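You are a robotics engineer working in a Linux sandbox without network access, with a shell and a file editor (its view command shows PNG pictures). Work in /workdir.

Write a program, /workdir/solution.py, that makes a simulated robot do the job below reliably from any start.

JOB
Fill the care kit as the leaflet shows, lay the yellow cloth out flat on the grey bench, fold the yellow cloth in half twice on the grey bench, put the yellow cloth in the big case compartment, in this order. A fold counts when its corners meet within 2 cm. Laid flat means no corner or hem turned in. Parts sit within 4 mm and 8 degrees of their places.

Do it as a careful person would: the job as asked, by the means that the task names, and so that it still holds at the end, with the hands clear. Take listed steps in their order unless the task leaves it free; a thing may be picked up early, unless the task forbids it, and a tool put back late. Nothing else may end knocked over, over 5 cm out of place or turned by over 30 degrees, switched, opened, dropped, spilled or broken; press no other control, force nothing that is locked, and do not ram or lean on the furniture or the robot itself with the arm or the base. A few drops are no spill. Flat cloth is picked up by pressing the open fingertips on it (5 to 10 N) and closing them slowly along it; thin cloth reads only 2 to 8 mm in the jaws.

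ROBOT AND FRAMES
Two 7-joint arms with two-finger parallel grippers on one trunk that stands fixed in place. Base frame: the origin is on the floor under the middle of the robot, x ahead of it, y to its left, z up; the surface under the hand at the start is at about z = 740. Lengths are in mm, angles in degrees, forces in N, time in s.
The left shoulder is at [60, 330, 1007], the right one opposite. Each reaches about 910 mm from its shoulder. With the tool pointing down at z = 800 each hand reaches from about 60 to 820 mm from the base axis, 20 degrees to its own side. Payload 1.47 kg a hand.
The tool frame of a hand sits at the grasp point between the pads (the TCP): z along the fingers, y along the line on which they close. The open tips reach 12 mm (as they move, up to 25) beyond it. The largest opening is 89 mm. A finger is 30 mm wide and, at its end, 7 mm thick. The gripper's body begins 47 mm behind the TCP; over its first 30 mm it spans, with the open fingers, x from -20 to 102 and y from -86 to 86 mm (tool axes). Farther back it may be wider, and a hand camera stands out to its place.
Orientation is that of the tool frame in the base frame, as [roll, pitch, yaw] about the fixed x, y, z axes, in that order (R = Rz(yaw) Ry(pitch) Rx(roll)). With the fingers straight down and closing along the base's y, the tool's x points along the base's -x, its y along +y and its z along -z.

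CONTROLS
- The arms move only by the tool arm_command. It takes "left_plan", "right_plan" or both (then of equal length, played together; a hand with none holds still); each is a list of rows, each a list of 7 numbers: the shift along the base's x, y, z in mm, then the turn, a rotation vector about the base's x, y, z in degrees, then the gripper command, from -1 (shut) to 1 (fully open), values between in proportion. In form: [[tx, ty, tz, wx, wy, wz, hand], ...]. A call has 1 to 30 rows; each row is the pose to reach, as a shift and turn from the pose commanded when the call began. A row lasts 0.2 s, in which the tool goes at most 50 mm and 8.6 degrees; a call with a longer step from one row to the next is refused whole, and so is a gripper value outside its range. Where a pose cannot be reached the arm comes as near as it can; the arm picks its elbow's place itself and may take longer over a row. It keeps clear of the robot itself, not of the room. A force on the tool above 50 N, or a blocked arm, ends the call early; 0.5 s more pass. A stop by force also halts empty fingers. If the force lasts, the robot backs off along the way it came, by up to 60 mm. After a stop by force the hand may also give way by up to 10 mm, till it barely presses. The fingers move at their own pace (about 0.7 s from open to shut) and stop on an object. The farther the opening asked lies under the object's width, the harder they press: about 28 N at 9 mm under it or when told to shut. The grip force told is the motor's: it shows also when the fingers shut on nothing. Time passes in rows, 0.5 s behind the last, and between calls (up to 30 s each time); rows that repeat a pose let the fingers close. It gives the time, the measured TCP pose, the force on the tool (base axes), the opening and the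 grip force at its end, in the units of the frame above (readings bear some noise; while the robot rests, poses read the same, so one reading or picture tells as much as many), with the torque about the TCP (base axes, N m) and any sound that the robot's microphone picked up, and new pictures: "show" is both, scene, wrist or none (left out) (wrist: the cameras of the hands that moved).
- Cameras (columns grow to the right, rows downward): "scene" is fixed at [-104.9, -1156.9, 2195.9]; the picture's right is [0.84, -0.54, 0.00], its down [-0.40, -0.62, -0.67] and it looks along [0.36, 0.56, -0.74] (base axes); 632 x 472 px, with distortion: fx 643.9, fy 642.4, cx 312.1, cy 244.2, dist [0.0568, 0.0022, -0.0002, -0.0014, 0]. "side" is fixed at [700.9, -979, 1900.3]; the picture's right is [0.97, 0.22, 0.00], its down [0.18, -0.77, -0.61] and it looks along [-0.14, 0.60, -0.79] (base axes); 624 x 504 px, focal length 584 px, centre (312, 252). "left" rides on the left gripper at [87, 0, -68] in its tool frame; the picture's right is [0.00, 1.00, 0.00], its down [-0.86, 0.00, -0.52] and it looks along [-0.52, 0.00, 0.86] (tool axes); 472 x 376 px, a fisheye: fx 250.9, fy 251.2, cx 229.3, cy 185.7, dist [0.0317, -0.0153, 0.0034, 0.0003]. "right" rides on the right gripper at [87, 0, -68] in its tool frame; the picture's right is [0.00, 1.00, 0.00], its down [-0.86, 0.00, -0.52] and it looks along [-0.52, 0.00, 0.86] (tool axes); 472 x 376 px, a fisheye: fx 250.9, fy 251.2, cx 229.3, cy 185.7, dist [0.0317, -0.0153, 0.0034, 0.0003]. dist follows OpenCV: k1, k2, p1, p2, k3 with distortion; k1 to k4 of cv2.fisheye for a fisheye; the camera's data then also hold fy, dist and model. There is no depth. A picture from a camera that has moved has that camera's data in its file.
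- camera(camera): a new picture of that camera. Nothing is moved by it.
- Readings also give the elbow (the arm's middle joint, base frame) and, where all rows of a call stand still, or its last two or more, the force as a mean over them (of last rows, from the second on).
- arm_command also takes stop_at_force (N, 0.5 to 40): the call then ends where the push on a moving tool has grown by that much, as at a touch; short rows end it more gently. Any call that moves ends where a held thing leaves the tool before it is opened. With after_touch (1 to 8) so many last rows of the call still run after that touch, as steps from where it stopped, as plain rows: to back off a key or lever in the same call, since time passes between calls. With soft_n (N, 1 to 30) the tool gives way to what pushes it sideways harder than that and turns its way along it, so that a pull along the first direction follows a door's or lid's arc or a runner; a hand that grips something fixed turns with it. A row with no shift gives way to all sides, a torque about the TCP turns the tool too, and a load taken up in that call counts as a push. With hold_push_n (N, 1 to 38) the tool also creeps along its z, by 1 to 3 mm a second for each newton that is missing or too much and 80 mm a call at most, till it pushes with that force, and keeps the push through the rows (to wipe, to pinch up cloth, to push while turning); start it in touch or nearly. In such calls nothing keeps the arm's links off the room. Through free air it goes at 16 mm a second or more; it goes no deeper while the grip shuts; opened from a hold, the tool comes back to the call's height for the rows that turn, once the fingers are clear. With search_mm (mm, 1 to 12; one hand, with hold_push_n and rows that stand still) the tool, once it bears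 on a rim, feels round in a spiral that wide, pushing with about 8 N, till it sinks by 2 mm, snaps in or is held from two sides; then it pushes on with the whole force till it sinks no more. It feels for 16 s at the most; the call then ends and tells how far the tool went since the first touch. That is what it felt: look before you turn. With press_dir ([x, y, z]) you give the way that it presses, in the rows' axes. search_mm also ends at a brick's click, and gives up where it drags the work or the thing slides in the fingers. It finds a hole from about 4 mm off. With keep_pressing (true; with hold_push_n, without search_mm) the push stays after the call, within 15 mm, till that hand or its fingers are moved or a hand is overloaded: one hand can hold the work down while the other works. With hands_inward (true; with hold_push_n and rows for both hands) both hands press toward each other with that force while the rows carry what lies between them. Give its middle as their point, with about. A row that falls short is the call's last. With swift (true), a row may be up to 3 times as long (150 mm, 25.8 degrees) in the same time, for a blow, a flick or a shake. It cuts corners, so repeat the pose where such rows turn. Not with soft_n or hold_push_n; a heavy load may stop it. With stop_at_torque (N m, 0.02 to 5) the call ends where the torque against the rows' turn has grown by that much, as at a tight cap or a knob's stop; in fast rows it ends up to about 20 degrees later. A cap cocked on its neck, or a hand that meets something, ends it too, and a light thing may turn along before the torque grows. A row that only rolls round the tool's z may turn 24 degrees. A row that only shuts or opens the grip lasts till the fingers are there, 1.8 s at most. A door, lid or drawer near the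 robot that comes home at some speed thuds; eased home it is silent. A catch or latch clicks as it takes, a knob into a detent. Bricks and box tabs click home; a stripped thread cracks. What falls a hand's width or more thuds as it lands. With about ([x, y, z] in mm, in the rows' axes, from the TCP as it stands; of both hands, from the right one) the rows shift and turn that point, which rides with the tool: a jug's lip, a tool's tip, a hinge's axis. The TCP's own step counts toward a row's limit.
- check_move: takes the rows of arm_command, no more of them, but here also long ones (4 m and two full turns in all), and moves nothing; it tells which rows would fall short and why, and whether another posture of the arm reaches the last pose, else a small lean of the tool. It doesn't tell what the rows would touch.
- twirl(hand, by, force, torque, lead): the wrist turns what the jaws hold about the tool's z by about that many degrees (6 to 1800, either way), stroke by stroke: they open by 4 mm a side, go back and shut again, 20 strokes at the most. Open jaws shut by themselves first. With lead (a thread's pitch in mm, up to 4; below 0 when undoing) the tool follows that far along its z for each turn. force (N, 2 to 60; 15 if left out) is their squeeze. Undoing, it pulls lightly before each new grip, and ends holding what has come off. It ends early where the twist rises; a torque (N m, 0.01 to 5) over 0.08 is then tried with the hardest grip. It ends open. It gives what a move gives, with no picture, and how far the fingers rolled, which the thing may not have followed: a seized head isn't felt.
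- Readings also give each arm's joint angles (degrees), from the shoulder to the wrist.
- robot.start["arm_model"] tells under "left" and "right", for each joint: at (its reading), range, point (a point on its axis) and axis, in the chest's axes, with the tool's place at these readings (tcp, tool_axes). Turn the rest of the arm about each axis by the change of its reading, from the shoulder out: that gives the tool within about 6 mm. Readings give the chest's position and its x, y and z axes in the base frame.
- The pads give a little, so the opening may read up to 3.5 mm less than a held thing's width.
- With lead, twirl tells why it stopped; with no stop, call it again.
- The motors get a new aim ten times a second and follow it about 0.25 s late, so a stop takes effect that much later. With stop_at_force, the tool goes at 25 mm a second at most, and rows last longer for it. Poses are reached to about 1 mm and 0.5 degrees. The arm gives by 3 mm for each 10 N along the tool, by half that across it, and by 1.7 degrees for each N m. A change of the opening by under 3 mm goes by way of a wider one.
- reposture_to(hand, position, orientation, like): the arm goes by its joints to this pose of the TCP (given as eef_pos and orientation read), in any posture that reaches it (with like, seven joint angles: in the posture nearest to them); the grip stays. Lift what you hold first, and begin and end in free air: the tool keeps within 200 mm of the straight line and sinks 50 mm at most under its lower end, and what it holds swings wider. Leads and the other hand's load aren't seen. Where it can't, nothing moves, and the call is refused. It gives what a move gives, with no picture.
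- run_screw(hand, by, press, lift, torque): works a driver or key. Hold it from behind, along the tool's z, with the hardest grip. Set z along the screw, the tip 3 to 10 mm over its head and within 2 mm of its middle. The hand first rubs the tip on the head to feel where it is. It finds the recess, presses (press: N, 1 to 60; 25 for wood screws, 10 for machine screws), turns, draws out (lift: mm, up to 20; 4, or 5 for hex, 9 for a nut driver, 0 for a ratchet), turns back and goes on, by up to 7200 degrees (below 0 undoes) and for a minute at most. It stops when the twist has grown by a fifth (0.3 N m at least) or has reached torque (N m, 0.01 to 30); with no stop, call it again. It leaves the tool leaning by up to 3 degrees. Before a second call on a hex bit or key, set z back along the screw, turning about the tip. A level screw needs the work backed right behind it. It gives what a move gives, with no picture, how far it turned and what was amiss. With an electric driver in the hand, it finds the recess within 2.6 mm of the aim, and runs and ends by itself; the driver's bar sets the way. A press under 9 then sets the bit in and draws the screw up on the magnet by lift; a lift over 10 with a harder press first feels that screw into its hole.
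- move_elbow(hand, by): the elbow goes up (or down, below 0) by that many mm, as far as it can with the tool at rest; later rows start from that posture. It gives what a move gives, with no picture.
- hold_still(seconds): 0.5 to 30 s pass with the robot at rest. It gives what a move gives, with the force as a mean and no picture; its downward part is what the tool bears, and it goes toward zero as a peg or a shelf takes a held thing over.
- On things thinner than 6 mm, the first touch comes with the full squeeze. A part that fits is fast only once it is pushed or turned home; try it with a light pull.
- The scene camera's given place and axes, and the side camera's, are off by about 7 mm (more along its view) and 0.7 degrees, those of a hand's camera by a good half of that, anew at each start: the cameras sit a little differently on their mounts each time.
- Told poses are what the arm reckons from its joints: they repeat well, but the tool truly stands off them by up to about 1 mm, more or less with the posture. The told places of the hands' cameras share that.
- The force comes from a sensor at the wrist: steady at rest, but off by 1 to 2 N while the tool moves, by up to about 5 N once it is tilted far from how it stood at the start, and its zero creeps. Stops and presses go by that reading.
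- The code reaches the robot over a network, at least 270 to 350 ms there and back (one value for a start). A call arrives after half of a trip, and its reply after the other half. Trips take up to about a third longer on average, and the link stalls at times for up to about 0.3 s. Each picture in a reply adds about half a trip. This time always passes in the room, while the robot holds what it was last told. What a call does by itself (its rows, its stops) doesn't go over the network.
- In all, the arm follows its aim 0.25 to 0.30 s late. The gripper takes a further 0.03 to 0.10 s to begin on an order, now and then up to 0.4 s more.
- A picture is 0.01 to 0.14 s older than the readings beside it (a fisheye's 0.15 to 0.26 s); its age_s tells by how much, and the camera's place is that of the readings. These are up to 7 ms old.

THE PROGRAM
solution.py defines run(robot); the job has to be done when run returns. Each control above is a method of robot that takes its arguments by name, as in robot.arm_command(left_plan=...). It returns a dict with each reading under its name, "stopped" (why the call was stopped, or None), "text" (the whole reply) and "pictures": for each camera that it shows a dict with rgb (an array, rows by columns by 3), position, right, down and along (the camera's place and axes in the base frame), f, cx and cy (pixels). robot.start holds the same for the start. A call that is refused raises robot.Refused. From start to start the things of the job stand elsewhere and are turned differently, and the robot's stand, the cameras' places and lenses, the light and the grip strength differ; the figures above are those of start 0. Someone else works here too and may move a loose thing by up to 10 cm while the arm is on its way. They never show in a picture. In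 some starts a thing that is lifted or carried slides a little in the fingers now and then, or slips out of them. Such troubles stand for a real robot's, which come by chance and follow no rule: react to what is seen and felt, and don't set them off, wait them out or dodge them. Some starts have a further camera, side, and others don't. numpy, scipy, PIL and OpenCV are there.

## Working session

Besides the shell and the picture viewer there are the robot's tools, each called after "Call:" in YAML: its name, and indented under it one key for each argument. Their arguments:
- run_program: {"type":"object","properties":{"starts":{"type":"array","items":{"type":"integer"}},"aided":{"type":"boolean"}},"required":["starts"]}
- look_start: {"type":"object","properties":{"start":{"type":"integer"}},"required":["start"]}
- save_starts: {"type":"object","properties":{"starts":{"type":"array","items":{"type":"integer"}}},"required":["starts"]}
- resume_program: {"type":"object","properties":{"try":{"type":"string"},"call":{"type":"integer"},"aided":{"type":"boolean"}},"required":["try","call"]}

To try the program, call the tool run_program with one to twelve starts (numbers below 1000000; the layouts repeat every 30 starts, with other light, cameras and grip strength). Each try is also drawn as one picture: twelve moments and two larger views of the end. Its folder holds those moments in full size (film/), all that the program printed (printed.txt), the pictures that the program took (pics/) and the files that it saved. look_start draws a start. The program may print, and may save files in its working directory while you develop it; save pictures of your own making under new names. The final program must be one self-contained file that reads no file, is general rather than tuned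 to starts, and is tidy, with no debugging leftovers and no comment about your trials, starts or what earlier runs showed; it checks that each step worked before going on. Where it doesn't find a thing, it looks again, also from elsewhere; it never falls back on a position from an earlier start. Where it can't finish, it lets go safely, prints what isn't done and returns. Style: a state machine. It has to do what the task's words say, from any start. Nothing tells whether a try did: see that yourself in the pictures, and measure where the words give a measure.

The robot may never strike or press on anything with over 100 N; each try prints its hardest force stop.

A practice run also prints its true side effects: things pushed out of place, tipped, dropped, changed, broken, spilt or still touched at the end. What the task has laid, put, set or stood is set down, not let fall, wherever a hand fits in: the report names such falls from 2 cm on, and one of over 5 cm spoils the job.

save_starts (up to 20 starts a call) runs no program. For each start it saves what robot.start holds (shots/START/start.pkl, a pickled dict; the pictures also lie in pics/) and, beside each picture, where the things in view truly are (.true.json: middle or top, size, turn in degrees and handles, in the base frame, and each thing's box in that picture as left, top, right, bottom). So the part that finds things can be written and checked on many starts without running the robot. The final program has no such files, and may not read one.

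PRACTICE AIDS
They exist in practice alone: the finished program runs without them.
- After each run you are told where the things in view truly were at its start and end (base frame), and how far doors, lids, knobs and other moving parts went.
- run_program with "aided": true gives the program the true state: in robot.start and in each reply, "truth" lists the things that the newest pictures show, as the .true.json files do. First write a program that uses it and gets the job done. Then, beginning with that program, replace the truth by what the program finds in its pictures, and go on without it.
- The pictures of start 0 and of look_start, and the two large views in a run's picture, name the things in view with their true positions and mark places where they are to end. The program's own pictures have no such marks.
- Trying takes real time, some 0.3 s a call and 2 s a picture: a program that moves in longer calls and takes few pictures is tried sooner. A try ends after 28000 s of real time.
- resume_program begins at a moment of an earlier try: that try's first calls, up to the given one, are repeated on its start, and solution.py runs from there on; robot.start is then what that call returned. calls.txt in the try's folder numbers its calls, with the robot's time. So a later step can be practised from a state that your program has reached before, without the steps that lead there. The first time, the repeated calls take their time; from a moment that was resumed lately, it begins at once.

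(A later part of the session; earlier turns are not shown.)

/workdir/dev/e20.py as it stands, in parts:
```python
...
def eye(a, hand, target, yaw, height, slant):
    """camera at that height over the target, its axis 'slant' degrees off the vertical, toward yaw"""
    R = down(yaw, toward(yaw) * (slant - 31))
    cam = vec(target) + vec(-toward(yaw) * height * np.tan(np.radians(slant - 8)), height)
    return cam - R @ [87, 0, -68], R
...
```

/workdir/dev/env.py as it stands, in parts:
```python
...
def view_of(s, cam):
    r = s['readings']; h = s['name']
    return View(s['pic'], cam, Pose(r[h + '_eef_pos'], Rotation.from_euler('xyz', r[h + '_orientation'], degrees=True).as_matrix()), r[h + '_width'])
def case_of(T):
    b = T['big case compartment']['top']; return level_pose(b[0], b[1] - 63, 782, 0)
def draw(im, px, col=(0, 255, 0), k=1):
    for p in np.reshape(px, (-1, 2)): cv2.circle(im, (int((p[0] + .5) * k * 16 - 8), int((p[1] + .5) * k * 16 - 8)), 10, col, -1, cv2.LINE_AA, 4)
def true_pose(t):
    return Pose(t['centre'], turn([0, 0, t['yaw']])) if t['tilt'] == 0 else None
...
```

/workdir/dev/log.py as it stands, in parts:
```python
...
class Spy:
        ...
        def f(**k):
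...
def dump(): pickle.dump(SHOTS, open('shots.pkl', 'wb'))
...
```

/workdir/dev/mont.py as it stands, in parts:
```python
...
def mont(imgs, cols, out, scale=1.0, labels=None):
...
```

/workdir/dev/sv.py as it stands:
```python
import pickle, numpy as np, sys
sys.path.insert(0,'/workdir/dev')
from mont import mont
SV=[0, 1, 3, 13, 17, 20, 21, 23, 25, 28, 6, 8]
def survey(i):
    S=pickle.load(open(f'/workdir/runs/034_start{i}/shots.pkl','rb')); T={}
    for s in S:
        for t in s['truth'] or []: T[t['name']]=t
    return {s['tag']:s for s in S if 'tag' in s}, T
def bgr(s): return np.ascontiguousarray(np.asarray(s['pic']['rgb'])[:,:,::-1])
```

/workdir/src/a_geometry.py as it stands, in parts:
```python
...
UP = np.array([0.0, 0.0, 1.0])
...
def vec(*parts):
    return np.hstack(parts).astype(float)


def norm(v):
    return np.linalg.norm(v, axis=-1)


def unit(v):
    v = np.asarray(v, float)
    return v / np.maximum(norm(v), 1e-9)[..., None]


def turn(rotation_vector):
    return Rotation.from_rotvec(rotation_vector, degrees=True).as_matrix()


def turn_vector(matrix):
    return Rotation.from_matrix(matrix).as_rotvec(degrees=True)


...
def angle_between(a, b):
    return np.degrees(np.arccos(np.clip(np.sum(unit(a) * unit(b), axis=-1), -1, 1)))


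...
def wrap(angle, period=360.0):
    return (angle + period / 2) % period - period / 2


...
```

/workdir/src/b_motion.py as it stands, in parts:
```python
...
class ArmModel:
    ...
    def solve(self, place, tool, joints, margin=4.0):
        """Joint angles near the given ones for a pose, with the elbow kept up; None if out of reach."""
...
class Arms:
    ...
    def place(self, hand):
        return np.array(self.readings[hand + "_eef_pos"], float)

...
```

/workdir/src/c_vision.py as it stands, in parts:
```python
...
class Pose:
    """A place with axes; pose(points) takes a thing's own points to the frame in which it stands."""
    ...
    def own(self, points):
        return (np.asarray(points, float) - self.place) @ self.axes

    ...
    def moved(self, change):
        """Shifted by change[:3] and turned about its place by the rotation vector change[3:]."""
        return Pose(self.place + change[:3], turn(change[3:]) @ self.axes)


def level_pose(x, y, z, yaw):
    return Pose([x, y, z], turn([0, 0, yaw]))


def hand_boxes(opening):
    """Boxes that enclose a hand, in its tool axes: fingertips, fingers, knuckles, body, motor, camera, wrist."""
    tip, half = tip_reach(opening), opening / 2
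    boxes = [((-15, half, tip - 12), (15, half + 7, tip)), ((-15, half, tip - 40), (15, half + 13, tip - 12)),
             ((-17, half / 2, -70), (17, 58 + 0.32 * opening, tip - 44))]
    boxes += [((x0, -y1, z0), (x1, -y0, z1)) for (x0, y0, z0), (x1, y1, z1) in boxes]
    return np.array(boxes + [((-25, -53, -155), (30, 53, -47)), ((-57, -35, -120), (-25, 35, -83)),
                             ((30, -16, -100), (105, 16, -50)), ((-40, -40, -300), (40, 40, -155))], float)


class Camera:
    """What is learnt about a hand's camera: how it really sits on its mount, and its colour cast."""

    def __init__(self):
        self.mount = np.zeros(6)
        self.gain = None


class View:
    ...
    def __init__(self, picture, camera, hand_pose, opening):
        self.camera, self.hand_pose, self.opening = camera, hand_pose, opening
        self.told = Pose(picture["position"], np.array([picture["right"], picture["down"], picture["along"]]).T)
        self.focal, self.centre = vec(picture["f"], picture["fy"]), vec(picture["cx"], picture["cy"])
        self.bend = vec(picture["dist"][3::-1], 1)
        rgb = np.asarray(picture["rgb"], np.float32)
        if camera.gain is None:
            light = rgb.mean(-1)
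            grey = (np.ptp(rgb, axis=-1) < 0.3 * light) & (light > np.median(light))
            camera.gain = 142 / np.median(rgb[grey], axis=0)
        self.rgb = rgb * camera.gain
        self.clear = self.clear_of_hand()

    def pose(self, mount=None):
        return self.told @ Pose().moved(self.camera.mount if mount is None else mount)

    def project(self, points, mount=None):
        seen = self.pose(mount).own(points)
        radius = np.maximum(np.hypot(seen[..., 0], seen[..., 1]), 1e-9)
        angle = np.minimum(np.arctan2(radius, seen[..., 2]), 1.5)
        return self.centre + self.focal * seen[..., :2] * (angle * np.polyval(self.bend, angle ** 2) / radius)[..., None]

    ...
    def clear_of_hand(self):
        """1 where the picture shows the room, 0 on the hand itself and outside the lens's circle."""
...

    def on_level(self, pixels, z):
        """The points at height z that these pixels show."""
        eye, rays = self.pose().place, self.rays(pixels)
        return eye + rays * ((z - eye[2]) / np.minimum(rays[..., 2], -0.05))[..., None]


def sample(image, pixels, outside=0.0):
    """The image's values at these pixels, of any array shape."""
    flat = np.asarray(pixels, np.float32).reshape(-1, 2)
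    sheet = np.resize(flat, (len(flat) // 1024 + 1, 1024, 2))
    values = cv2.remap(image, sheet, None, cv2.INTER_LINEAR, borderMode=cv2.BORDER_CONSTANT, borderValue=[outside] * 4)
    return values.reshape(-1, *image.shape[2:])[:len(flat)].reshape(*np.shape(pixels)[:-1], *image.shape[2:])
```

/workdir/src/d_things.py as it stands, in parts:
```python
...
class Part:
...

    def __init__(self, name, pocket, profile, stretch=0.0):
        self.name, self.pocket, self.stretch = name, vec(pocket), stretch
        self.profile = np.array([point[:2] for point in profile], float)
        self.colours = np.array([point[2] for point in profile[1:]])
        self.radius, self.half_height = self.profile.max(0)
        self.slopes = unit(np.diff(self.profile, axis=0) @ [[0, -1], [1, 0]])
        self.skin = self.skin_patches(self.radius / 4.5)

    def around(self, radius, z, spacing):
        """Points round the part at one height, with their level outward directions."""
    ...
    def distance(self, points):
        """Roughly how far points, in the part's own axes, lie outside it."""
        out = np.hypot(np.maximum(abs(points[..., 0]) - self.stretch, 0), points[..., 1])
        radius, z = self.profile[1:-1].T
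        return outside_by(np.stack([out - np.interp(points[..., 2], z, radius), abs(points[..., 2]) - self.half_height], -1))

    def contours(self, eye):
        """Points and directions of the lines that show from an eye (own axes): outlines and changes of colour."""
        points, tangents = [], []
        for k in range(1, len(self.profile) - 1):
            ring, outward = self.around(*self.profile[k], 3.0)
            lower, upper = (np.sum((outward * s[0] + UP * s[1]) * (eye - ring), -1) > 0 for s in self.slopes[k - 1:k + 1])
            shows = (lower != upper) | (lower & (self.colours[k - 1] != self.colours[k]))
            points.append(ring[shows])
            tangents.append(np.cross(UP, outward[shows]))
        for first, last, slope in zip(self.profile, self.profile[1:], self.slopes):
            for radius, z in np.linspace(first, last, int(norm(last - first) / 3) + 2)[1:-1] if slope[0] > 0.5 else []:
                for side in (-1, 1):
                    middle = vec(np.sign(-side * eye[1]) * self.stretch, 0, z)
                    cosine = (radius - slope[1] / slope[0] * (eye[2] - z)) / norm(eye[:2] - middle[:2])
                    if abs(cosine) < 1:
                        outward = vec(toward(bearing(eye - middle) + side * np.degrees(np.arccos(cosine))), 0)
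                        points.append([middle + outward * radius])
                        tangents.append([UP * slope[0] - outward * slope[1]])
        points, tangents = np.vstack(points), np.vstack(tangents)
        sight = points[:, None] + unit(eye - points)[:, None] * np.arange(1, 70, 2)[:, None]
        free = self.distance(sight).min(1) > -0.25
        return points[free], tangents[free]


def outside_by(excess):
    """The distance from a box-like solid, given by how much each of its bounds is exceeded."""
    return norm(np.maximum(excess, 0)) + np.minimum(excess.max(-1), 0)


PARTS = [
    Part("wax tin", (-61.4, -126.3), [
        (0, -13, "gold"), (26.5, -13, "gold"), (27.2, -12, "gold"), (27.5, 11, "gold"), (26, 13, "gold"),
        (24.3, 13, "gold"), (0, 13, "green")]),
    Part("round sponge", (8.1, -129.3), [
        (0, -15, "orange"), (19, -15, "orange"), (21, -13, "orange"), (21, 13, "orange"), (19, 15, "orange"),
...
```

View /workdir/v/a.png

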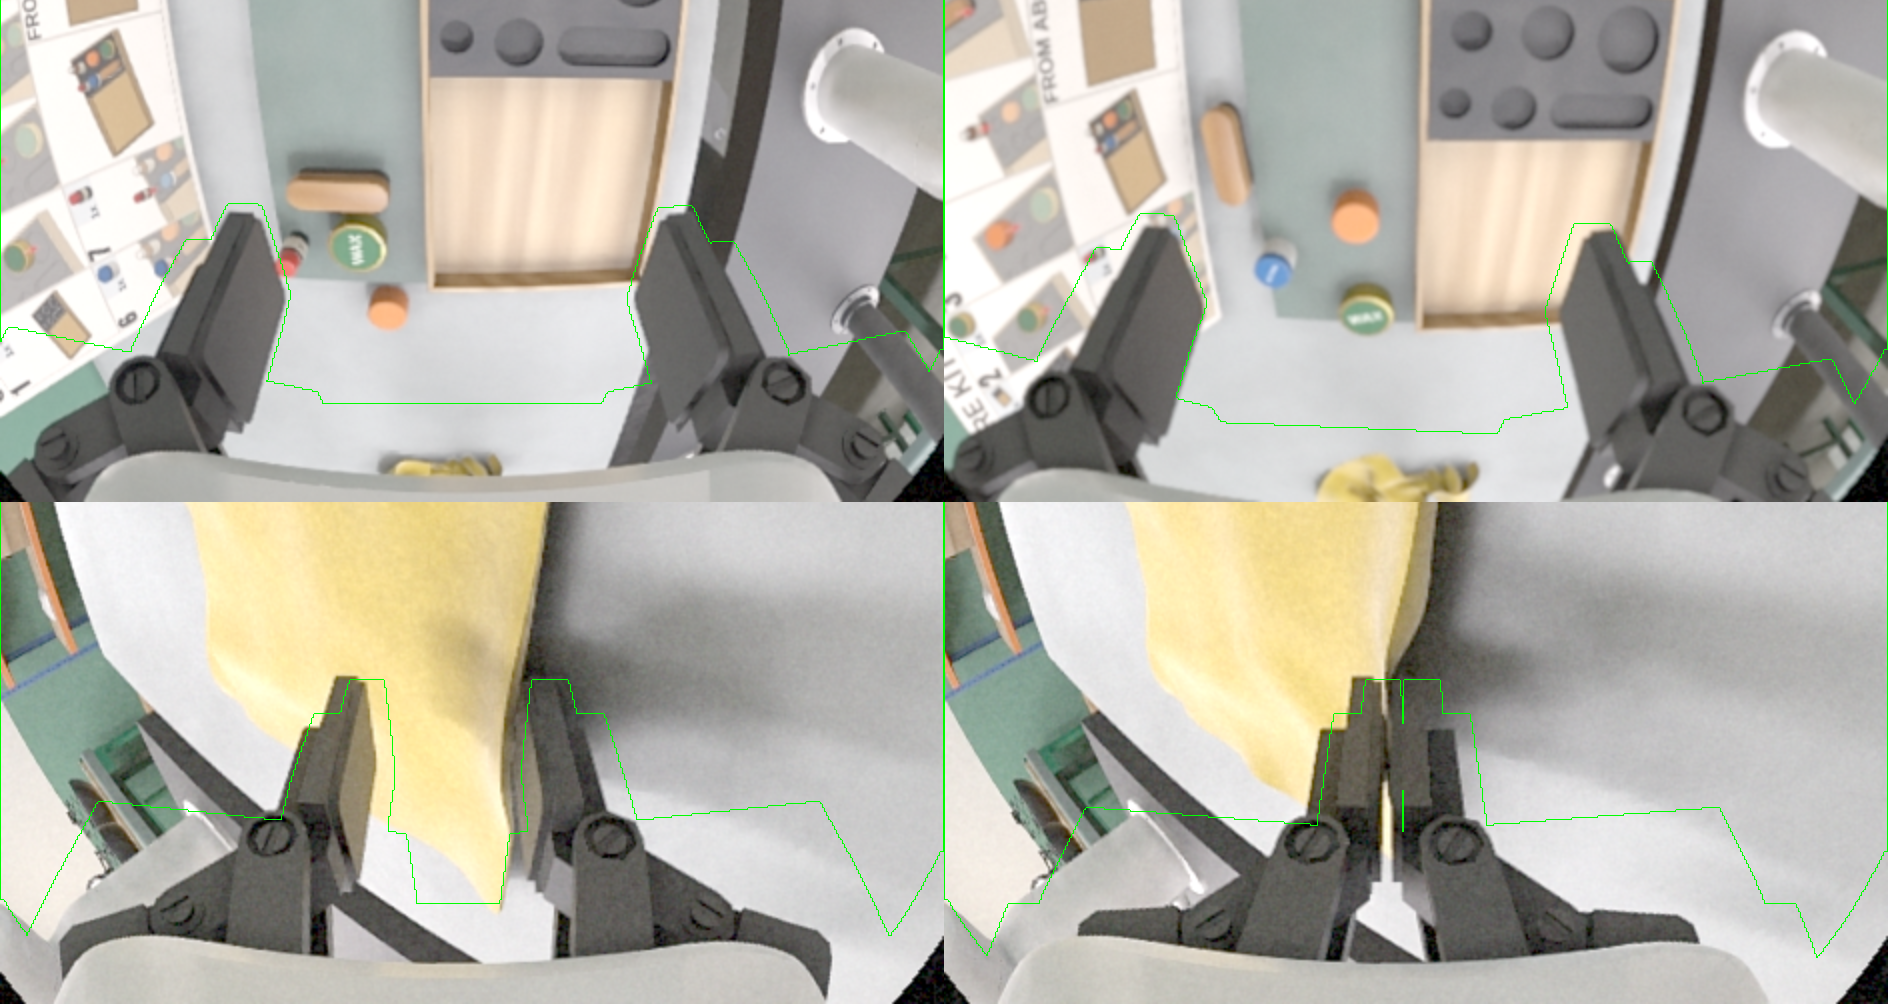

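```bash
cd /workdir; python3 - <<'EOF'
s=open('src/c_vision.py').read()
s=s.replace('''    boxes = [((-15, half, tip - 12), (15, half + 7, tip)), ((-15, half, tip - 40), (15, half + 13, tip - 12)),
             ((-17, half / 2, -70), (17, 58 + 0.32 * opening, tip - 44))]''','''    boxes = [((-15, half, tip - 13), (15, half + 7, tip)), ((-15, half, tip - 42), (15, half + 12, tip - 13)),
             ((-16, half, -60), (16, half + 20, tip - 42)), ((-16, half / 2, -75), (16, 58 + 0.32 * opening, tip - 60))]''')
s=s.replace('fingertips, fingers, knuckles, body','fingertips, fingers, joints, links, body').replace('[:7]','[:9]')
s+='''

def find_edges(view, points, tangents, sense, reach):
    """Looks across projected lines, reach pixels to each side, for the edges that they make in the picture.
    With sense +1 or -1 the picture has to get lighter to the line's right or left, with 0 any change counts.
    Returns the edges' pixels, their normals and how sure each is."""
    pixels = view.project(points)
    along = unit(view.project(points + 0.3 * tangents) - pixels)
    across = along @ [[0, 1], [-1, 0]]
    offsets = np.arange(-reach - 2, reach + 2.1, 0.5)
    comb = pixels[:, None, None] + offsets[:, None, None] * across[:, None, None] + np.c_[[-1.2, 0, 1.2]] * along[:, None, None]
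    slope = ndimage.gaussian_filter1d(sample(view.rgb, comb).mean(2), 1.4, axis=1, order=1, mode="nearest")
    strength = np.where(sense[:, None] == 0, norm(slope) / 1.7, sense[:, None] * slope.mean(-1))
    strength *= sample(view.clear, comb[:, :, 1]) > 0.99
    middle = strength[:, 1:-1]
    peaks = (middle > strength[:, :-2]) & (middle > strength[:, 2:]) & (strength[:, :-2] > 0) & (strength[:, 2:] > 0)
    best = np.argmax(middle * peaks * np.exp(-0.5 * (offsets[1:-1] / reach) ** 2), axis=1)
    before, peak, after = (strength[np.arange(len(best)), best + k] for k in range(3))
    offset = offsets[best + 1] + 0.25 * (before - after) / np.minimum(before - 2 * peak + after, -1e-6)
    sure = np.clip(peak / 3, 0, 1) * peaks[np.arange(len(best)), best]
    return pixels + np.where(sure > 0, offset, 0)[:, None] * across, across, sure


def fit_to_edges(thing, pose, views, doubt, reaches=(4, 3, 2, 2), remount=False):
    """Moves a thing till its contours lie on the pictures' edges. doubt(pose) gives what is known beforehand,
    as misses in standard deviations. With remount, the camera's place on its mount is fitted too.
    Returns the pose and the share of the contours in sight that found their edge."""
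    camera, share = views[0].camera, 0.0
    for reach in np.repeat(reaches, 2):
        marks, in_sight = [], 0
        for view in views:
            points, tangents, sense = thing.contours(pose.own(view.pose().place))
            marks.append((view, points, *find_edges(view, pose(points), tangents @ pose.axes.T, sense, reach)))
            in_sight += sample(view.clear, view.project(pose(points))).sum()

        def misses(change):
            now, mount = pose.moved(change[:6]), camera.mount + (change[6:] if remount else 0)
            return vec(*[np.sum((view.project(now(points), mount) - pixels) * normals, -1)
                         for view, points, pixels, normals, _ in marks], doubt(now), mount / MOUNT_DOUBT)

        steps = 0.01 * np.eye(12 if remount else 6)
        miss, sure = misses(0 * steps[0]), vec(*[mark[-1] for mark in marks])
        jacobian = np.array([misses(step) - miss for step in steps]).T / 0.01
        weights, change = np.ones(len(miss)), 0 * steps[0]
        for _ in range(5):
            left = (miss + jacobian @ change)[:len(sure)]
            weights[:len(sure)] = 0.6 * sure / (1 + (left / (0.25 * reach)) ** 2)
            change = -np.linalg.solve(jacobian.T * weights @ jacobian + 0.02 * np.eye(len(steps)), jacobian.T * weights @ miss)
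        pose, share = pose.moved(change[:6]), np.sum(sure * (abs(left) < 0.8)) / max(in_sight, 30)
        if remount:
            camera.mount = camera.mount + change[6:]
    return pose, share
'''
s=s.replace('''class Camera:''','''MOUNT_DOUBT = np.array([4.0, 4.0, 6.0, 0.4, 0.4, 0.4])


class Camera:''')
open('src/c_vision.py','w').write(s)
s=open('src/d_things.py').read()
s=s.replace("        return points[free], tangents[free]\n","        return points[free], tangents[free], np.zeros(free.sum())\n")
s+='''

def rectangle(x0, x1, y0, y1, z, spacing):
    return np.array([[x, y, z] for x in np.arange(x0 + spacing / 2, x1, spacing) for y in np.arange(y0 + spacing / 2, y1, spacing)])


class Case:
    """The case; its own frame lies in the middle of its rim, with the foam on the -y side."""
    FLOOR, POCKET_FLOOR, FOAM_END, PLAY = -25.0, -12.0, -40.0, 0.8

    def __init__(self):
        foam, floor = rectangle(-100, 100, -165, -40, 0, 20), rectangle(-100, 100, -40, 165, -12, 20)
        places = np.vstack([foam, floor])
        self.skin = places, 0 * places + 400 * UP, np.array(["foam"] * len(foam) + ["wood"] * len(floor))
        self.open_pockets = []

    def contours(self, eye):
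        """The foam's outline and the rims of the open pockets, each running so that the lighter side is on its right."""
        z = self.FLOOR * (eye[1] > self.FOAM_END)
        sides = [((-95, -165, 0), (95, -165, 0)), ((100, -160, 0), (100, -45, 0)),
                 ((70, self.FOAM_END, z), (-70, self.FOAM_END, z)), ((-100, -45, 0), (-100, -160, 0))]
        points = [np.linspace(first, last, 30) for first, last in sides]
        tangents = [np.gradient(line, axis=0) for line in points]
        for part in self.open_pockets:
            ring, outward = part.around(part.radius + self.PLAY, 0, 5.0)
            points.append(ring + vec(part.pocket, 0))
            tangents.append(np.cross(UP, outward))
        points = np.vstack(points)
        return points, unit(np.vstack(tangents)), np.ones(len(points))
'''
open('src/d_things.py','w').write(s)
EOF
cat >> dev/env.py <<'EOF'
def level(z): return lambda p: vec((p.place[2] - z) / 0.05, p.axes[:2, 2] / 0.0005)
def calibrated(i, tags=('c0', 'c1', 'c2', 'first', 'p0', 'p2')):
    S, T = survey(i); cam = Camera(); view_of(S['first'], cam); case = Case(); C = case_of(T)
    V = [view_of(S[t], cam) for t in tags]
    C, q = fit_to_edges(case, C, V, level(782), (14, 8), True); case.open_pockets = PARTS
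    C, q = fit_to_edges(case, C, V, level(782), (4, 2, 2), True)
    return S, T, cam, C, q
EOF
cat > /tmp/t3.py <<'EOF'
exec(open('/workdir/dev/env.py').read())
out={}
for i in SV:
    t=time.time(); S,T,cam,C,q=calibrated(i); print(i,cam.mount,C.place-case_of(T).place,turn_vector(C.axes)[2].round(2),q.round(2),round(time.time()-t,1),end=' | ')
    out[i]=cam.mount
    S,T,cam,C,q=calibrated(i,('c0','c1','c2')); print(cam.mount,(C.place-case_of(T).place)[:2],turn_vector(C.axes)[2].round(2))
pickle.dump(out,open('/tmp/mounts.pkl','wb'))
EOF
OMP_NUM_THREADS=1 python3 /tmp/t3.py
```

```text
0 [-0.16  3.53 -2.81 -0.04 -0.13  0.21] [-0.65 -0.69 -0.  ] 0.06 0.91 0.2 | [-0.14  3.37 -2.3  -0.06 -0.12 -0.04] [-1.29 -0.7 ] 0.31
1 [ 4.29 -1.52 -0.57 -0.57 -0.36  0.05] [ 0.92  0.14 -0.  ] -0.07 0.85 0.2 | [ 2.48 -0.48 -0.2  -0.25  0.08  0.04] [0.7 0.1] 0.08
3 [-0.42 -1.74 -7.36 -0.53 -0.09  0.43] [-0.2   0.12 -0.  ] -0.07 0.8 0.2 | [ 0.17 -0.62 -6.76 -0.2  -0.18 -0.08] [-1.21  0.12] 0.42
13 [0.04 1.74 2.85 0.03 0.13 0.35] [ 0.36 -0.19 -0.  ] 0.04 0.85 0.2 | [ 0.34  1.03  3.27 -0.15  0.08  0.03] [-0.4 -0.2] 0.34
17 [-2.1  -0.52 -7.39 -0.36  0.   -0.36] [-0.27 -1.12 -0.  ] -0.07 0.91 0.2 | [-1.74 -0.23 -7.04 -0.26 -0.16 -0.08] [ 0.21 -1.14] -0.39
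20 [-4.9   4.05 -2.13 -0.49 -0.15 -0.11] [-0.31 -0.36 -0.  ] 0.09 0.85 0.2 | [-4.91  3.57 -1.77 -0.6  -0.19 -0.01] [-0.29 -0.34] -0.03
21 [-1.55 -0.13  0.83 -0.39  0.38 -0.17] [-0.98 -0.07 -0.  ] -0.1 0.92 0.2 | [-0.82  0.17  1.14 -0.3   0.12  0.13] [-0.5  -0.08] -0.45
23 [ 1.6  -0.96 11.39 -0.41  0.37  0.1 ] [ 0.03 -0.31 -0.  ] -0.08 0.83 0.2 | [ 1.95 -0.59 11.65 -0.29  0.25  0.14] [ 0.09 -0.3 ] -0.17
25 [ 5.44 -3.01  3.45 -0.48  0.18 -0.32] [-1.32  0.19 -0.  ] 0.22 0.9 0.2 | [ 5.9  -2.58  3.88 -0.34 -0.01 -0.07] [-0.94  0.2 ] -0.07
28 [ 2.78 -1.62 -2.88 -0.33  0.24  0.22] [ 0.36 -0.19 -0.01] 0.02 0.9 0.2 | [ 2.59 -1.18 -2.5  -0.19  0.3   0.03] [-0.09 -0.19] 0.23
6 [ 2.28 -0.74  5.66 -0.07  0.49  0.19] [ 1.16 -0.46 -0.  ] 0.03 0.87 0.2 | [ 2.82 -1.11  6.18 -0.15  0.31  0.14] [ 0.97 -0.46] 0.04
8 [ 2.95  3.67 -0.87 -0.21 -0.02  0.13] [-0.47 -0.03 -0.01] 0.03 0.92 0.2 | [ 2.48  3.35 -0.68 -0.27  0.11 -0.02] [-0.93  0.  ] 0.23
```

```bash
cd /workdir; cat > /tmp/t3.py <<'EOF'
exec(open('/workdir/dev/env.py').read())
D={}
def hsv(c): return cv2.cvtColor(np.float32(c)[None]/255,cv2.COLOR_RGB2HSV)[0] if len(c) else np.zeros((0,3))
for i in SV:
    S,T,cam,C,q=calibrated(i); V={t:view_of(s,cam) for t,s in S.items() if s['name']=='right'}
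    def add(v,name,P):
        px=v.project(P); ok=sample(v.clear,px)>.99; D.setdefault(name,[]).append(hsv(sample(v.rgb,px[ok])))
    for t,v in V.items():
        add(v,'foam',C(np.random.uniform([-95,-160,0],[95,-45,0],(50,3)))); add(v,'wood',C(np.random.uniform([-85,-20,-25],[85,150,-25],(50,3))))
        add(v,'board',C(np.random.uniform([120,-170,-30],[250,170,-30],(50,3)))); add(v,'bench',C(np.random.uniform([-100,-400,-42],[250,-230,-42],(50,3))))
        L=T.get('care kit leaflet')
        if L: add(v,'paper',level_pose(*L['centre'],L['yaw']+90)(np.random.uniform([0,-200],[.03,200],(50,2))@[[193,0,265],[0,1,0]]-[96.5,0,132.5]))
    out=[]
    for p in PARTS:
        X0=true_pose(T[p.name])
        if X0 is None: continue
        W=[V[t] for t in (p.name+':0',p.name+':1','p0','p1','p2','p3')]
        X,q=fit_to_edges(p,X0,W,lambda x:[]); out.append(f'{p.name[:3]} {(X.place-X0.place).round(1)} {angle_between(X.axes[:,2],UP):.1f} {q:.2f}')
        for v in W[:2]:
            pl,n,col=p.skin; e=X.own(v.pose().place); sight=pl[:,None]+unit(e-pl)[:,None]*np.arange(1,70,2)[:,None]
            cp=v.project(X(p.contours(e)[0])); far=norm(v.project(X(pl))[:,None]-cp).min(1)>2.2
            vis=(np.sum(unit(n)*unit(e-pl),1)>0.2)&(p.distance(sight).min(1)>0)&far
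            for k in set(col): add(v,k,X(pl[vis&(col==k)]))
    print(i,*out)
for k,d in D.items():
    d=np.vstack(d)
    if k in('red',): d[:,0]=wrap(d[:,0])
    print(k,len(d),*[np.percentile(d[:,j]*(1,100,100)[j],[5,20,50,80,95]).round() for j in range(3)])
EOF
OMP_NUM_THREADS=1 python3 /tmp/t3.py
```

```text
0 oil [-0.6 -0.3  0.7] 0.7 0.62 gre [-0.3  0.3 -1.2] 0.7 0.63 pai [-0.3 -0.6 -0.7] 1.5 0.58
1 wax [ 1.2  0.4 -0.8] 2.3 0.70 sad [1.  0.7 0.5] 2.1 0.56 gre [ 0.5  0.4 -1.7] 0.7 0.65 pai [ 0.7  0.2 -1.2] 3.4 0.60
3 wax [ 0.  1. -2.] 8.2 0.57 rou [-0.1  0.2 -1.9] 1.1 0.60 oil [-0.1  0.8 -0.7] 0.6 0.64 sad [0.5 0.6 0.4] 3.8 0.70 pai [ 0.2  0.2 -1.1] 0.1 0.65
13 wax [0.8 0.1 0.1] 6.9 0.57 rou [ 0.4 -0.4 -2. ] 2.1 0.64 oil [0.3 0.1 0.5] 0.4 0.77 sad [1.2 0.  1.7] 7.3 0.79 gre [ 0.2 -0.  -0.1] 0.8 0.67
17 wax [ 0.9  0.3 -2.5] 5.5 0.49 sad [-0.2 -0.5  2.4] 6.0 0.68 gre [-0.9 -1.  -1.5] 0.6 0.68 pai [-0.7 -0.7  0.4] 3.3 0.52
20 wax [ 0.1  0.6 -0.7] 2.9 0.66 rou [-0.   1.1 -1.9] 1.1 0.84 gre [-0.2  0.5 -1.9] 0.9 0.73 pai [ 0.1  0.2 -1.2] 1.5 0.69
21 wax [-0.1 -0.8 -1.4] 6.0 0.55 rou [-0.6 -0.2 -1.2] 2.8 0.72 sad [-0.8  0.5  0.9] 3.0 0.66 gre [-1.   0.7 -1.6] 0.2 0.73 pai [-0.9 -0.2 -0.1] 1.0 0.64
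23 wax [-0.1  0.7 -0.8] 3.7 0.68 rou [-0.   0.7 -1. ] 2.6 0.74 oil [-0.2 -0.3 -0.7] 0.8 0.62 gre [-0.3  0.3 -2.1] 1.6 0.66
25 wax [-1.2  2.3 -1.5] 6.4 0.54 rou [-1.1  1.6 -0.6] 2.8 0.70 oil [-0.5  1.6  0.4] 0.7 0.62 sad [-0.4  1.5  0.5] 5.5 0.78 gre [-1.2  1.9 -0.5] 0.3 0.79
28 rou [-0.1  0.9 -3.3] 1.6 0.68 oil [-0.4  1.2 -1.8] 0.1 0.75 sad [-0.   1.2 -0.1] 2.0 0.73 pai [-0.3  1.3 -2.4] 1.2 0.75
6 wax [ 2.   0.2 -1. ] 5.4 0.55 rou [ 1.1  0.3 -0.4] 4.7 0.67 oil [ 0.9  0.3 -0.6] 0.3 0.73 sad [1.2 0.2 1.1] 2.3 0.66 gre [ 0.9  0.2 -0.1] 0.6 0.75 pai [ 0.8 -0.1 -0.6] 0.9 0.64
8 wax [-0.3  0.7 -0.2] 3.0 0.61 rou [-0.8  0.6 -1.2] 4.6 0.72 oil [-1.1  0.6  0. ] 0.6 0.69 sad [-0.3  1.1  1. ] 6.0 0.74 pai [-0.9  0.9 -0. ] 1.6 0.68
foam 7167 [ 24. 249. 276. 316. 344.] [ 2.  3.  5.  7. 12.] [ 6. 14. 21. 24. 27.]
wood 7126 [28. 29. 30. 32. 33.] [33. 36. 39. 42. 46.] [56. 63. 69. 76. 82.]
board 8491 [ 26. 133. 150. 160. 171.] [ 6.  9. 11. 14. 63.] [23. 30. 35. 41. 54.]
bench 4966 [ 20.  64. 192. 239. 319.] [0. 1. 1. 2. 4.] [41. 46. 52. 56. 62.]
paper 8914 [12. 18. 23. 27. 51.] [ 3.  6.  8.  9. 16.] [34. 47. 63. 72. 78.]
brown 790 [19. 22. 23. 24. 29.] [26. 44. 67. 75. 79.] [14. 20. 27. 35. 40.]
label 1235 [31. 34. 38. 43. 53.] [12. 14. 16. 19. 21.] [28. 36. 48. 60. 69.]
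white 1181 [ 7. 15. 24. 45. 78.] [ 2.  4.  6.  8. 11.] [29. 40. 60. 78. 84.]
blue 1378 [215. 216. 217. 218. 219.] [35. 57. 67. 73. 76.] [28. 47. 53. 58. 66.]
red 992 [2. 2. 3. 4. 5.] [67. 73. 78. 81. 83.] [35. 48. 61. 67. 74.]
black 397 [  2.  16.  42. 150. 355.] [ 5. 11. 21. 36. 52.] [ 5.  8. 12. 17. 26.]
gold 524 [38. 41. 46. 52. 61.] [31. 45. 57. 68. 75.] [13. 18. 27. 45. 71.]
green 980 [ 79. 119. 132. 136. 138.] [ 7. 24. 44. 48. 50.] [28. 30. 32. 41. 73.]
handle 4977 [23. 25. 26. 27. 28.] [46. 52. 58. 62. 64.] [31. 48. 54. 59. 66.]
orange 1815 [19. 20. 20. 21. 22.] [70. 73. 74. 76. 80.] [32. 49. 71. 82. 86.]
```

```bash
cd /workdir; python3 - <<'EOF'
s=open('src/c_vision.py').read()
s=s.replace('''MOUNT_DOUBT = np.array([4.0, 4.0, 6.0, 0.4, 0.4, 0.4])
''','''MOUNT_DOUBT = np.array([4.0, 4.0, 6.0, 0.4, 0.4, 0.4])

# Ranges of hue (degrees), saturation and value (percent, the bench being 56), and how telling a match is.
COLOURS = {
    "orange": ((15, 23), (65, 95), (25, 150), 1.0), "handle": ((22, 30), (47, 69), (22, 90), 1.0),
    "brown": ((13, 28), (48, 95), (8, 48), 1.0), "label": ((26, 62), (10, 26), (22, 150), 0.5),
    "blue": ((208, 226), (45, 95), (15, 150), 1.0), "red": ((-8, 10), (58, 95), (20, 150), 1.0),
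    "green": ((115, 150), (32, 70), (15, 60), 1.0), "gold": ((36, 68), (38, 90), (8, 150), 1.0),
    "white": ((-180, 180), (-9, 13), (28, 150), 0.15), "black": ((-180, 180), (-9, 110), (-9, 25), 0.4),
    "foam": ((-180, 180), (-9, 16), (5, 32), 1.0), "wood": ((25, 37), (28, 50), (35, 150), 1.0),
    "paper": ((0, 50), (4, 16), (35, 150), 1.0), "yellow": ((36, 58), (42, 100), (14, 150), 1.0),
}
''')
s=s.replace('''        self.clear = self.clear_of_hand()
''','''        self.clear = self.clear_of_hand()
        self.hsv = cv2.cvtColor(cv2.GaussianBlur(self.rgb / 255, (0, 0), 0.6), cv2.COLOR_RGB2HSV) * np.float32([1, 100, 100])
        self.evidence_for = {}
''')
s=s.replace('''    def on_level(self''','''    def share_of(self, colour):
        """For each pixel, from 0 to 1, how well it has that colour."""
        share = 1.0
        for channel, (low, high), softness in zip(range(3), COLOURS[colour], (3, 6, 6)):
            off = self.hsv[..., channel] - (low + high) / 2
            inside = (high - low) / 2 - abs(wrap(off) if channel == 0 else off)
            share = share * np.clip(0.5 + inside / softness, 0, 1)
        return share.astype(np.float32)

    def evidence(self, colour):
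        """For each pixel, how much it speaks for that colour (or, below zero, against it)."""
        if colour not in self.evidence_for:
            self.evidence_for[colour] = (self.share_of(colour) * (COLOURS[colour][3] + 0.7) - 0.7) * self.clear
        return self.evidence_for[colour]

    def on_level(self''')
s+='''

def colour_match(thing, places, axes, views):
    """For many poses of a thing: its area (square mm, summed over the views) that shows in the right colours,
    less what does not; and the most that this could be."""
    own_places, own_normals, colours = thing.skin
    points = own_places @ axes.transpose(0, 2, 1) + places[:, None]
    normals = own_normals @ axes.transpose(0, 2, 1)
    score, most = np.zeros(len(places)), np.zeros(len(places))
    for view in views:
        area = np.maximum(np.einsum("ijk,ijk->ij", normals, unit(view.pose().place - points)), 0)
        pixels = view.project(points)
        for colour in set(colours):
            patches = colours == colour
            score += np.sum(area[:, patches] * sample(view.evidence(colour), pixels[:, patches]), 1)
            most += np.sum(area[:, patches] * sample(view.clear, pixels[:, patches]), 1) * COLOURS[colour][3]
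    return score, most


def evolve(rate, places, axes, shift, swivel, rounds=9):
    """Breeds from the given poses the one that rate likes best; shift and swivel give the first steps' sizes."""
    random = np.random.default_rng(0)
    for scale in 0.72 ** np.arange(rounds):
        best = np.argsort(-rate(places, axes))[:int(4 + 20 * scale)]
        parents = np.tile(best, 130 // len(best))
        noise = random.normal(size=(2, len(parents), 3)) * scale * (np.arange(len(parents)) >= len(best))[:, None]
        places, axes = places[parents] + noise[0] * shift, turn(noise[1] * swivel) @ axes[parents]
    best = np.argmax(rate(places, axes))
    return Pose(places[best], axes[best])


def colour_spots(views, colour, points, count):
    """Those of the points, well apart, on which most views show a patch of that colour."""
    votes = sum(sample(cv2.GaussianBlur(view.share_of(colour) * view.clear, (0, 0), 5), view.project(points)) for view in views)
    spots = []
    while len(spots) < count and votes.max() > 0.1:
        spots.append(points[np.argmax(votes)])
        votes[norm(points[:, :2] - spots[-1][:2]) < 60] = 0
    return spots
'''
open('src/c_vision.py','w').write(s)
s=open('src/d_things.py').read()
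s=s.replace('''def __init__(self, name, pocket, profile, stretch=0.0):
        self.name, self.pocket, self.stretch = name, vec(pocket), stretch''','''def __init__(self, name, pocket, mark, profile, stretch=0.0):
        self.name, self.pocket, self.mark, self.stretch = name, vec(pocket), mark, stretch''')
s=s.replace('self.radius / 4.5','self.radius / 3.5 + stretch / 20')
for a,b in (('-126.3)','green'),('-129.3)','orange'),('-129.4)','brown'),('-65.8)','handle'),('-67.9)','blue'),('-71.9)','red')): s=s.replace(a+', [',a+f', "{b}", [')
s=s.replace('''

def outside_by''','''
    def seek(self, views, points):
        """The pose, with its mark near one of the points, that best explains the views, or None."""
        places, _, colours = self.skin
        mark = places[colours == self.mark].mean(0)
        stances = [turn([0, 0, yaw]) @ turn([roll, 0, 0]) for yaw in range(0, 360, 20) for roll in (0, 0, 0, 25, 55, 90, 90, 180)]
        found = []
        for spot in colour_spots(views, self.mark, points, 3):
            seeing = [view for view in views if sample(view.clear, view.project(spot)) > 0]
            axes = np.array(stances * 2)
            middles = spot - axes @ mark + np.random.default_rng(1).normal(size=(len(axes), 3)) * 5
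            pose = evolve(lambda *poses: colour_match(self, *poses, seeing)[0], middles, axes, 5, 14)
            score, most = colour_match(self, pose.place[None], pose.axes[None], views)
            found.append((score[0], pose, score[0] / max(most[0], 1)))
            if found[-1][2] > 0.5:
                break
        return max(found, key=lambda f: f[0])[1:] if found else (None, 0)


def outside_by''')
open('src/d_things.py','w').write(s)
EOF
cat > /tmp/t3.py <<'EOF'
exec(open('/workdir/dev/env.py').read())
R={}; ims=[]; lab=[]
for i in SV:
    S,T,cam,C,q=calibrated(i); V={t:view_of(s,cam) for t,s in S.items() if s['name']=='right'}
    W=[V[t] for t in ('first','p0','p1','p2','p3')]; t0=time.time()
    G=C(np.mgrid[-130:380:7,-330:330:7,-34:50:12].reshape(3,-1).T); out=[]
    for p in PARTS:
        X,m=p.seek(W,G); t=T[p.name]
        e=norm(X.place-t['centre']); a=angle_between(X.axes[:,2],UP)-t['tilt']
        out.append(f'{p.name[:3]} {e:4.1f} {a:4.0f} {m:.2f}'); R[i,p.name]=(X.place,X.axes)
    print(f'{i:2}',' | '.join(out),round(time.time()-t0,1))
pickle.dump(R,open('/tmp/coarse.pkl','wb'))
EOF
OMP_NUM_THREADS=1 python3 /tmp/t3.py
```

```text
Traceback (most recent call last):
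  File "/tmp/t3.py", line 8, in <module>
    X,m=p.seek(W,G); t=T[p.name]
        ~~~~~~^^^^^
  File "/workdir/src/d_things.py", line 75, in seek
    seeing = [view for view in views if sample(view.clear, view.project(spot)) > 0]
                                        ~~~~~~^^^^^^^^^^^^^^^^^^^^^^^^^^^^^^^^
  File "/workdir/src/c_vision.py", line 133, in sample
    return values.reshape(-1, *image.shape[2:])[:len(flat)].reshape(*np.shape(pixels)[:-1], *image.shape[2:])
           ~~~~~~~~~~~~~~~~~~~~~~~~~~~~~~~~~~~~~~~~~~~~~~~~~~~~~~~~^^^^^^^^^^^^^^^^^^^^^^^^^^^^^^^^^^^^^^^^^^
TypeError: reshape() takes exactly 1 argument (0 given)
```

```bash
cd /workdir; sed -i 's/\.reshape(\*np.shape(pixels)\[:-1\], \*image.shape\[2:\])/.reshape(np.shape(pixels)[:-1] + image.shape[2:])/' src/c_vision.py; OMP_NUM_THREADS=1 python3 /tmp/t3.py
```

```text
 0 wax 603.9   52 0.50 | rou  5.2   11 0.77 | oil  1.5    2 0.16 | sad 437.9  -45 -0.11 | gre  3.0   10 0.69 | pai  2.2    4 0.53 3.1
 1 wax  3.0    8 0.46 | rou  1.8    4 0.69 | oil  5.5   -3 0.20 | sad  0.9    7 0.69 | gre  3.1   10 0.60 | pai  1.8    1 0.63 2.9
 3 wax  1.4    7 0.39 | rou  4.5    3 0.67 | oil  1.3    1 0.21 | sad 13.9   20 0.77 | gre  1.5    2 0.63 | pai  2.6    3 0.42 3.5
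13 wax  2.8   12 0.40 | rou  2.5   12 0.69 | oil  0.9    2 0.22 | sad  6.2    3 0.71 | gre  1.9    7 0.62 | pai  2.5   -2 0.65 2.7
17 wax  2.6    9 0.34 | rou  7.4    7 0.67 | oil  5.2   -9 0.50 | sad  3.5   12 0.87 | gre  2.7    7 0.72 | pai  2.8    2 0.52 2.8
20 wax  1.6    9 0.18 | rou  6.5    8 0.78 | oil  2.1   -6 0.42 | sad  3.3   -9 0.74 | gre  3.0    5 0.61 | pai  3.1    1 0.56 2.7
21 wax  2.1   14 0.17 | rou  6.2   99 0.59 | oil  3.2    5 0.38 | sad  0.6   15 0.58 | gre  2.7    6 0.79 | pai  1.5    2 0.56 2.8
23 wax  1.3    7 0.44 | rou  3.3   10 0.82 | oil  1.6    2 0.32 | sad  6.1  -11 0.77 | gre  2.8    2 0.77 | pai  2.2    2 0.53 2.9
25 wax  9.1   35 0.24 | rou  3.5   14 0.77 | oil  2.0    2 0.09 | sad  5.9    8 0.81 | gre  3.9    7 0.70 | pai  2.9    3 0.36 3.8
28 wax 12.6   27 0.43 | rou  5.1  172 0.81 | oil  2.2    2 0.26 | sad  2.4    2 0.69 | gre  2.8    6 0.58 | pai  3.4    2 0.63 2.9
 6 wax  4.8   21 0.31 | rou  2.8   29 0.75 | oil 136.7  157 -0.04 | sad  1.7   10 0.75 | gre 13.4   52 0.67 | pai  2.0    1 0.62 3.2
 8 wax  5.2   20 0.40 | rou  2.2   15 0.75 | oil  0.9    4 0.33 | sad 17.4   14 0.70 | gre  4.3    6 0.43 | pai  1.8    3 0.59 3.0
```

```bash
cd /workdir; cat > /tmp/t4.py <<'EOF'
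exec(open('/workdir/dev/env.py').read())
ims=[]
for i,tags in ((0,('p0','p1','saddle brush:0')),(8,('p0','p2','paint bottle:1'))):
    S,T,cam,C,q=calibrated(i); L=T['care kit leaflet']; print(L); X=level_pose(*L['centre'],L['yaw']+90)
    for t in tags:
        v=view_of(S[t],cam); im=cv2.resize(np.clip(v.rgb,0,255).astype(np.uint8)[:,:,::-1],None,fx=1.3,fy=1.3)
        c=np.array([[-96.5,-210,-132.5],[-96.5,210,-132.5],[96.5,210,132.5],[96.5,-210,132.5]])
        draw(im,v.project(X(np.vstack([np.linspace(a,b,25) for a,b in zip(c,np.roll(c,1,0))]))),k=1.3); ims.append(im)
mont(ims,3,'/workdir/v/a.png',1,['']*6)
EOF
python3 /tmp/t4.py
```

```text
{'name': 'care kit leaflet', 'centre': [777.0, -414.0, 873.0], 'size': [420.0, 193.0, 265.0], 'yaw': -95.0, 'tilt': 0, 'foot_top_z': [740.0, 1005.0]}
{'name': 'care kit leaflet', 'centre': [871.0, -190.0, 873.0], 'size': [420.0, 193.0, 265.0], 'yaw': -101.0, 'tilt': 0, 'foot_top_z': [740.0, 1005.0]}
```

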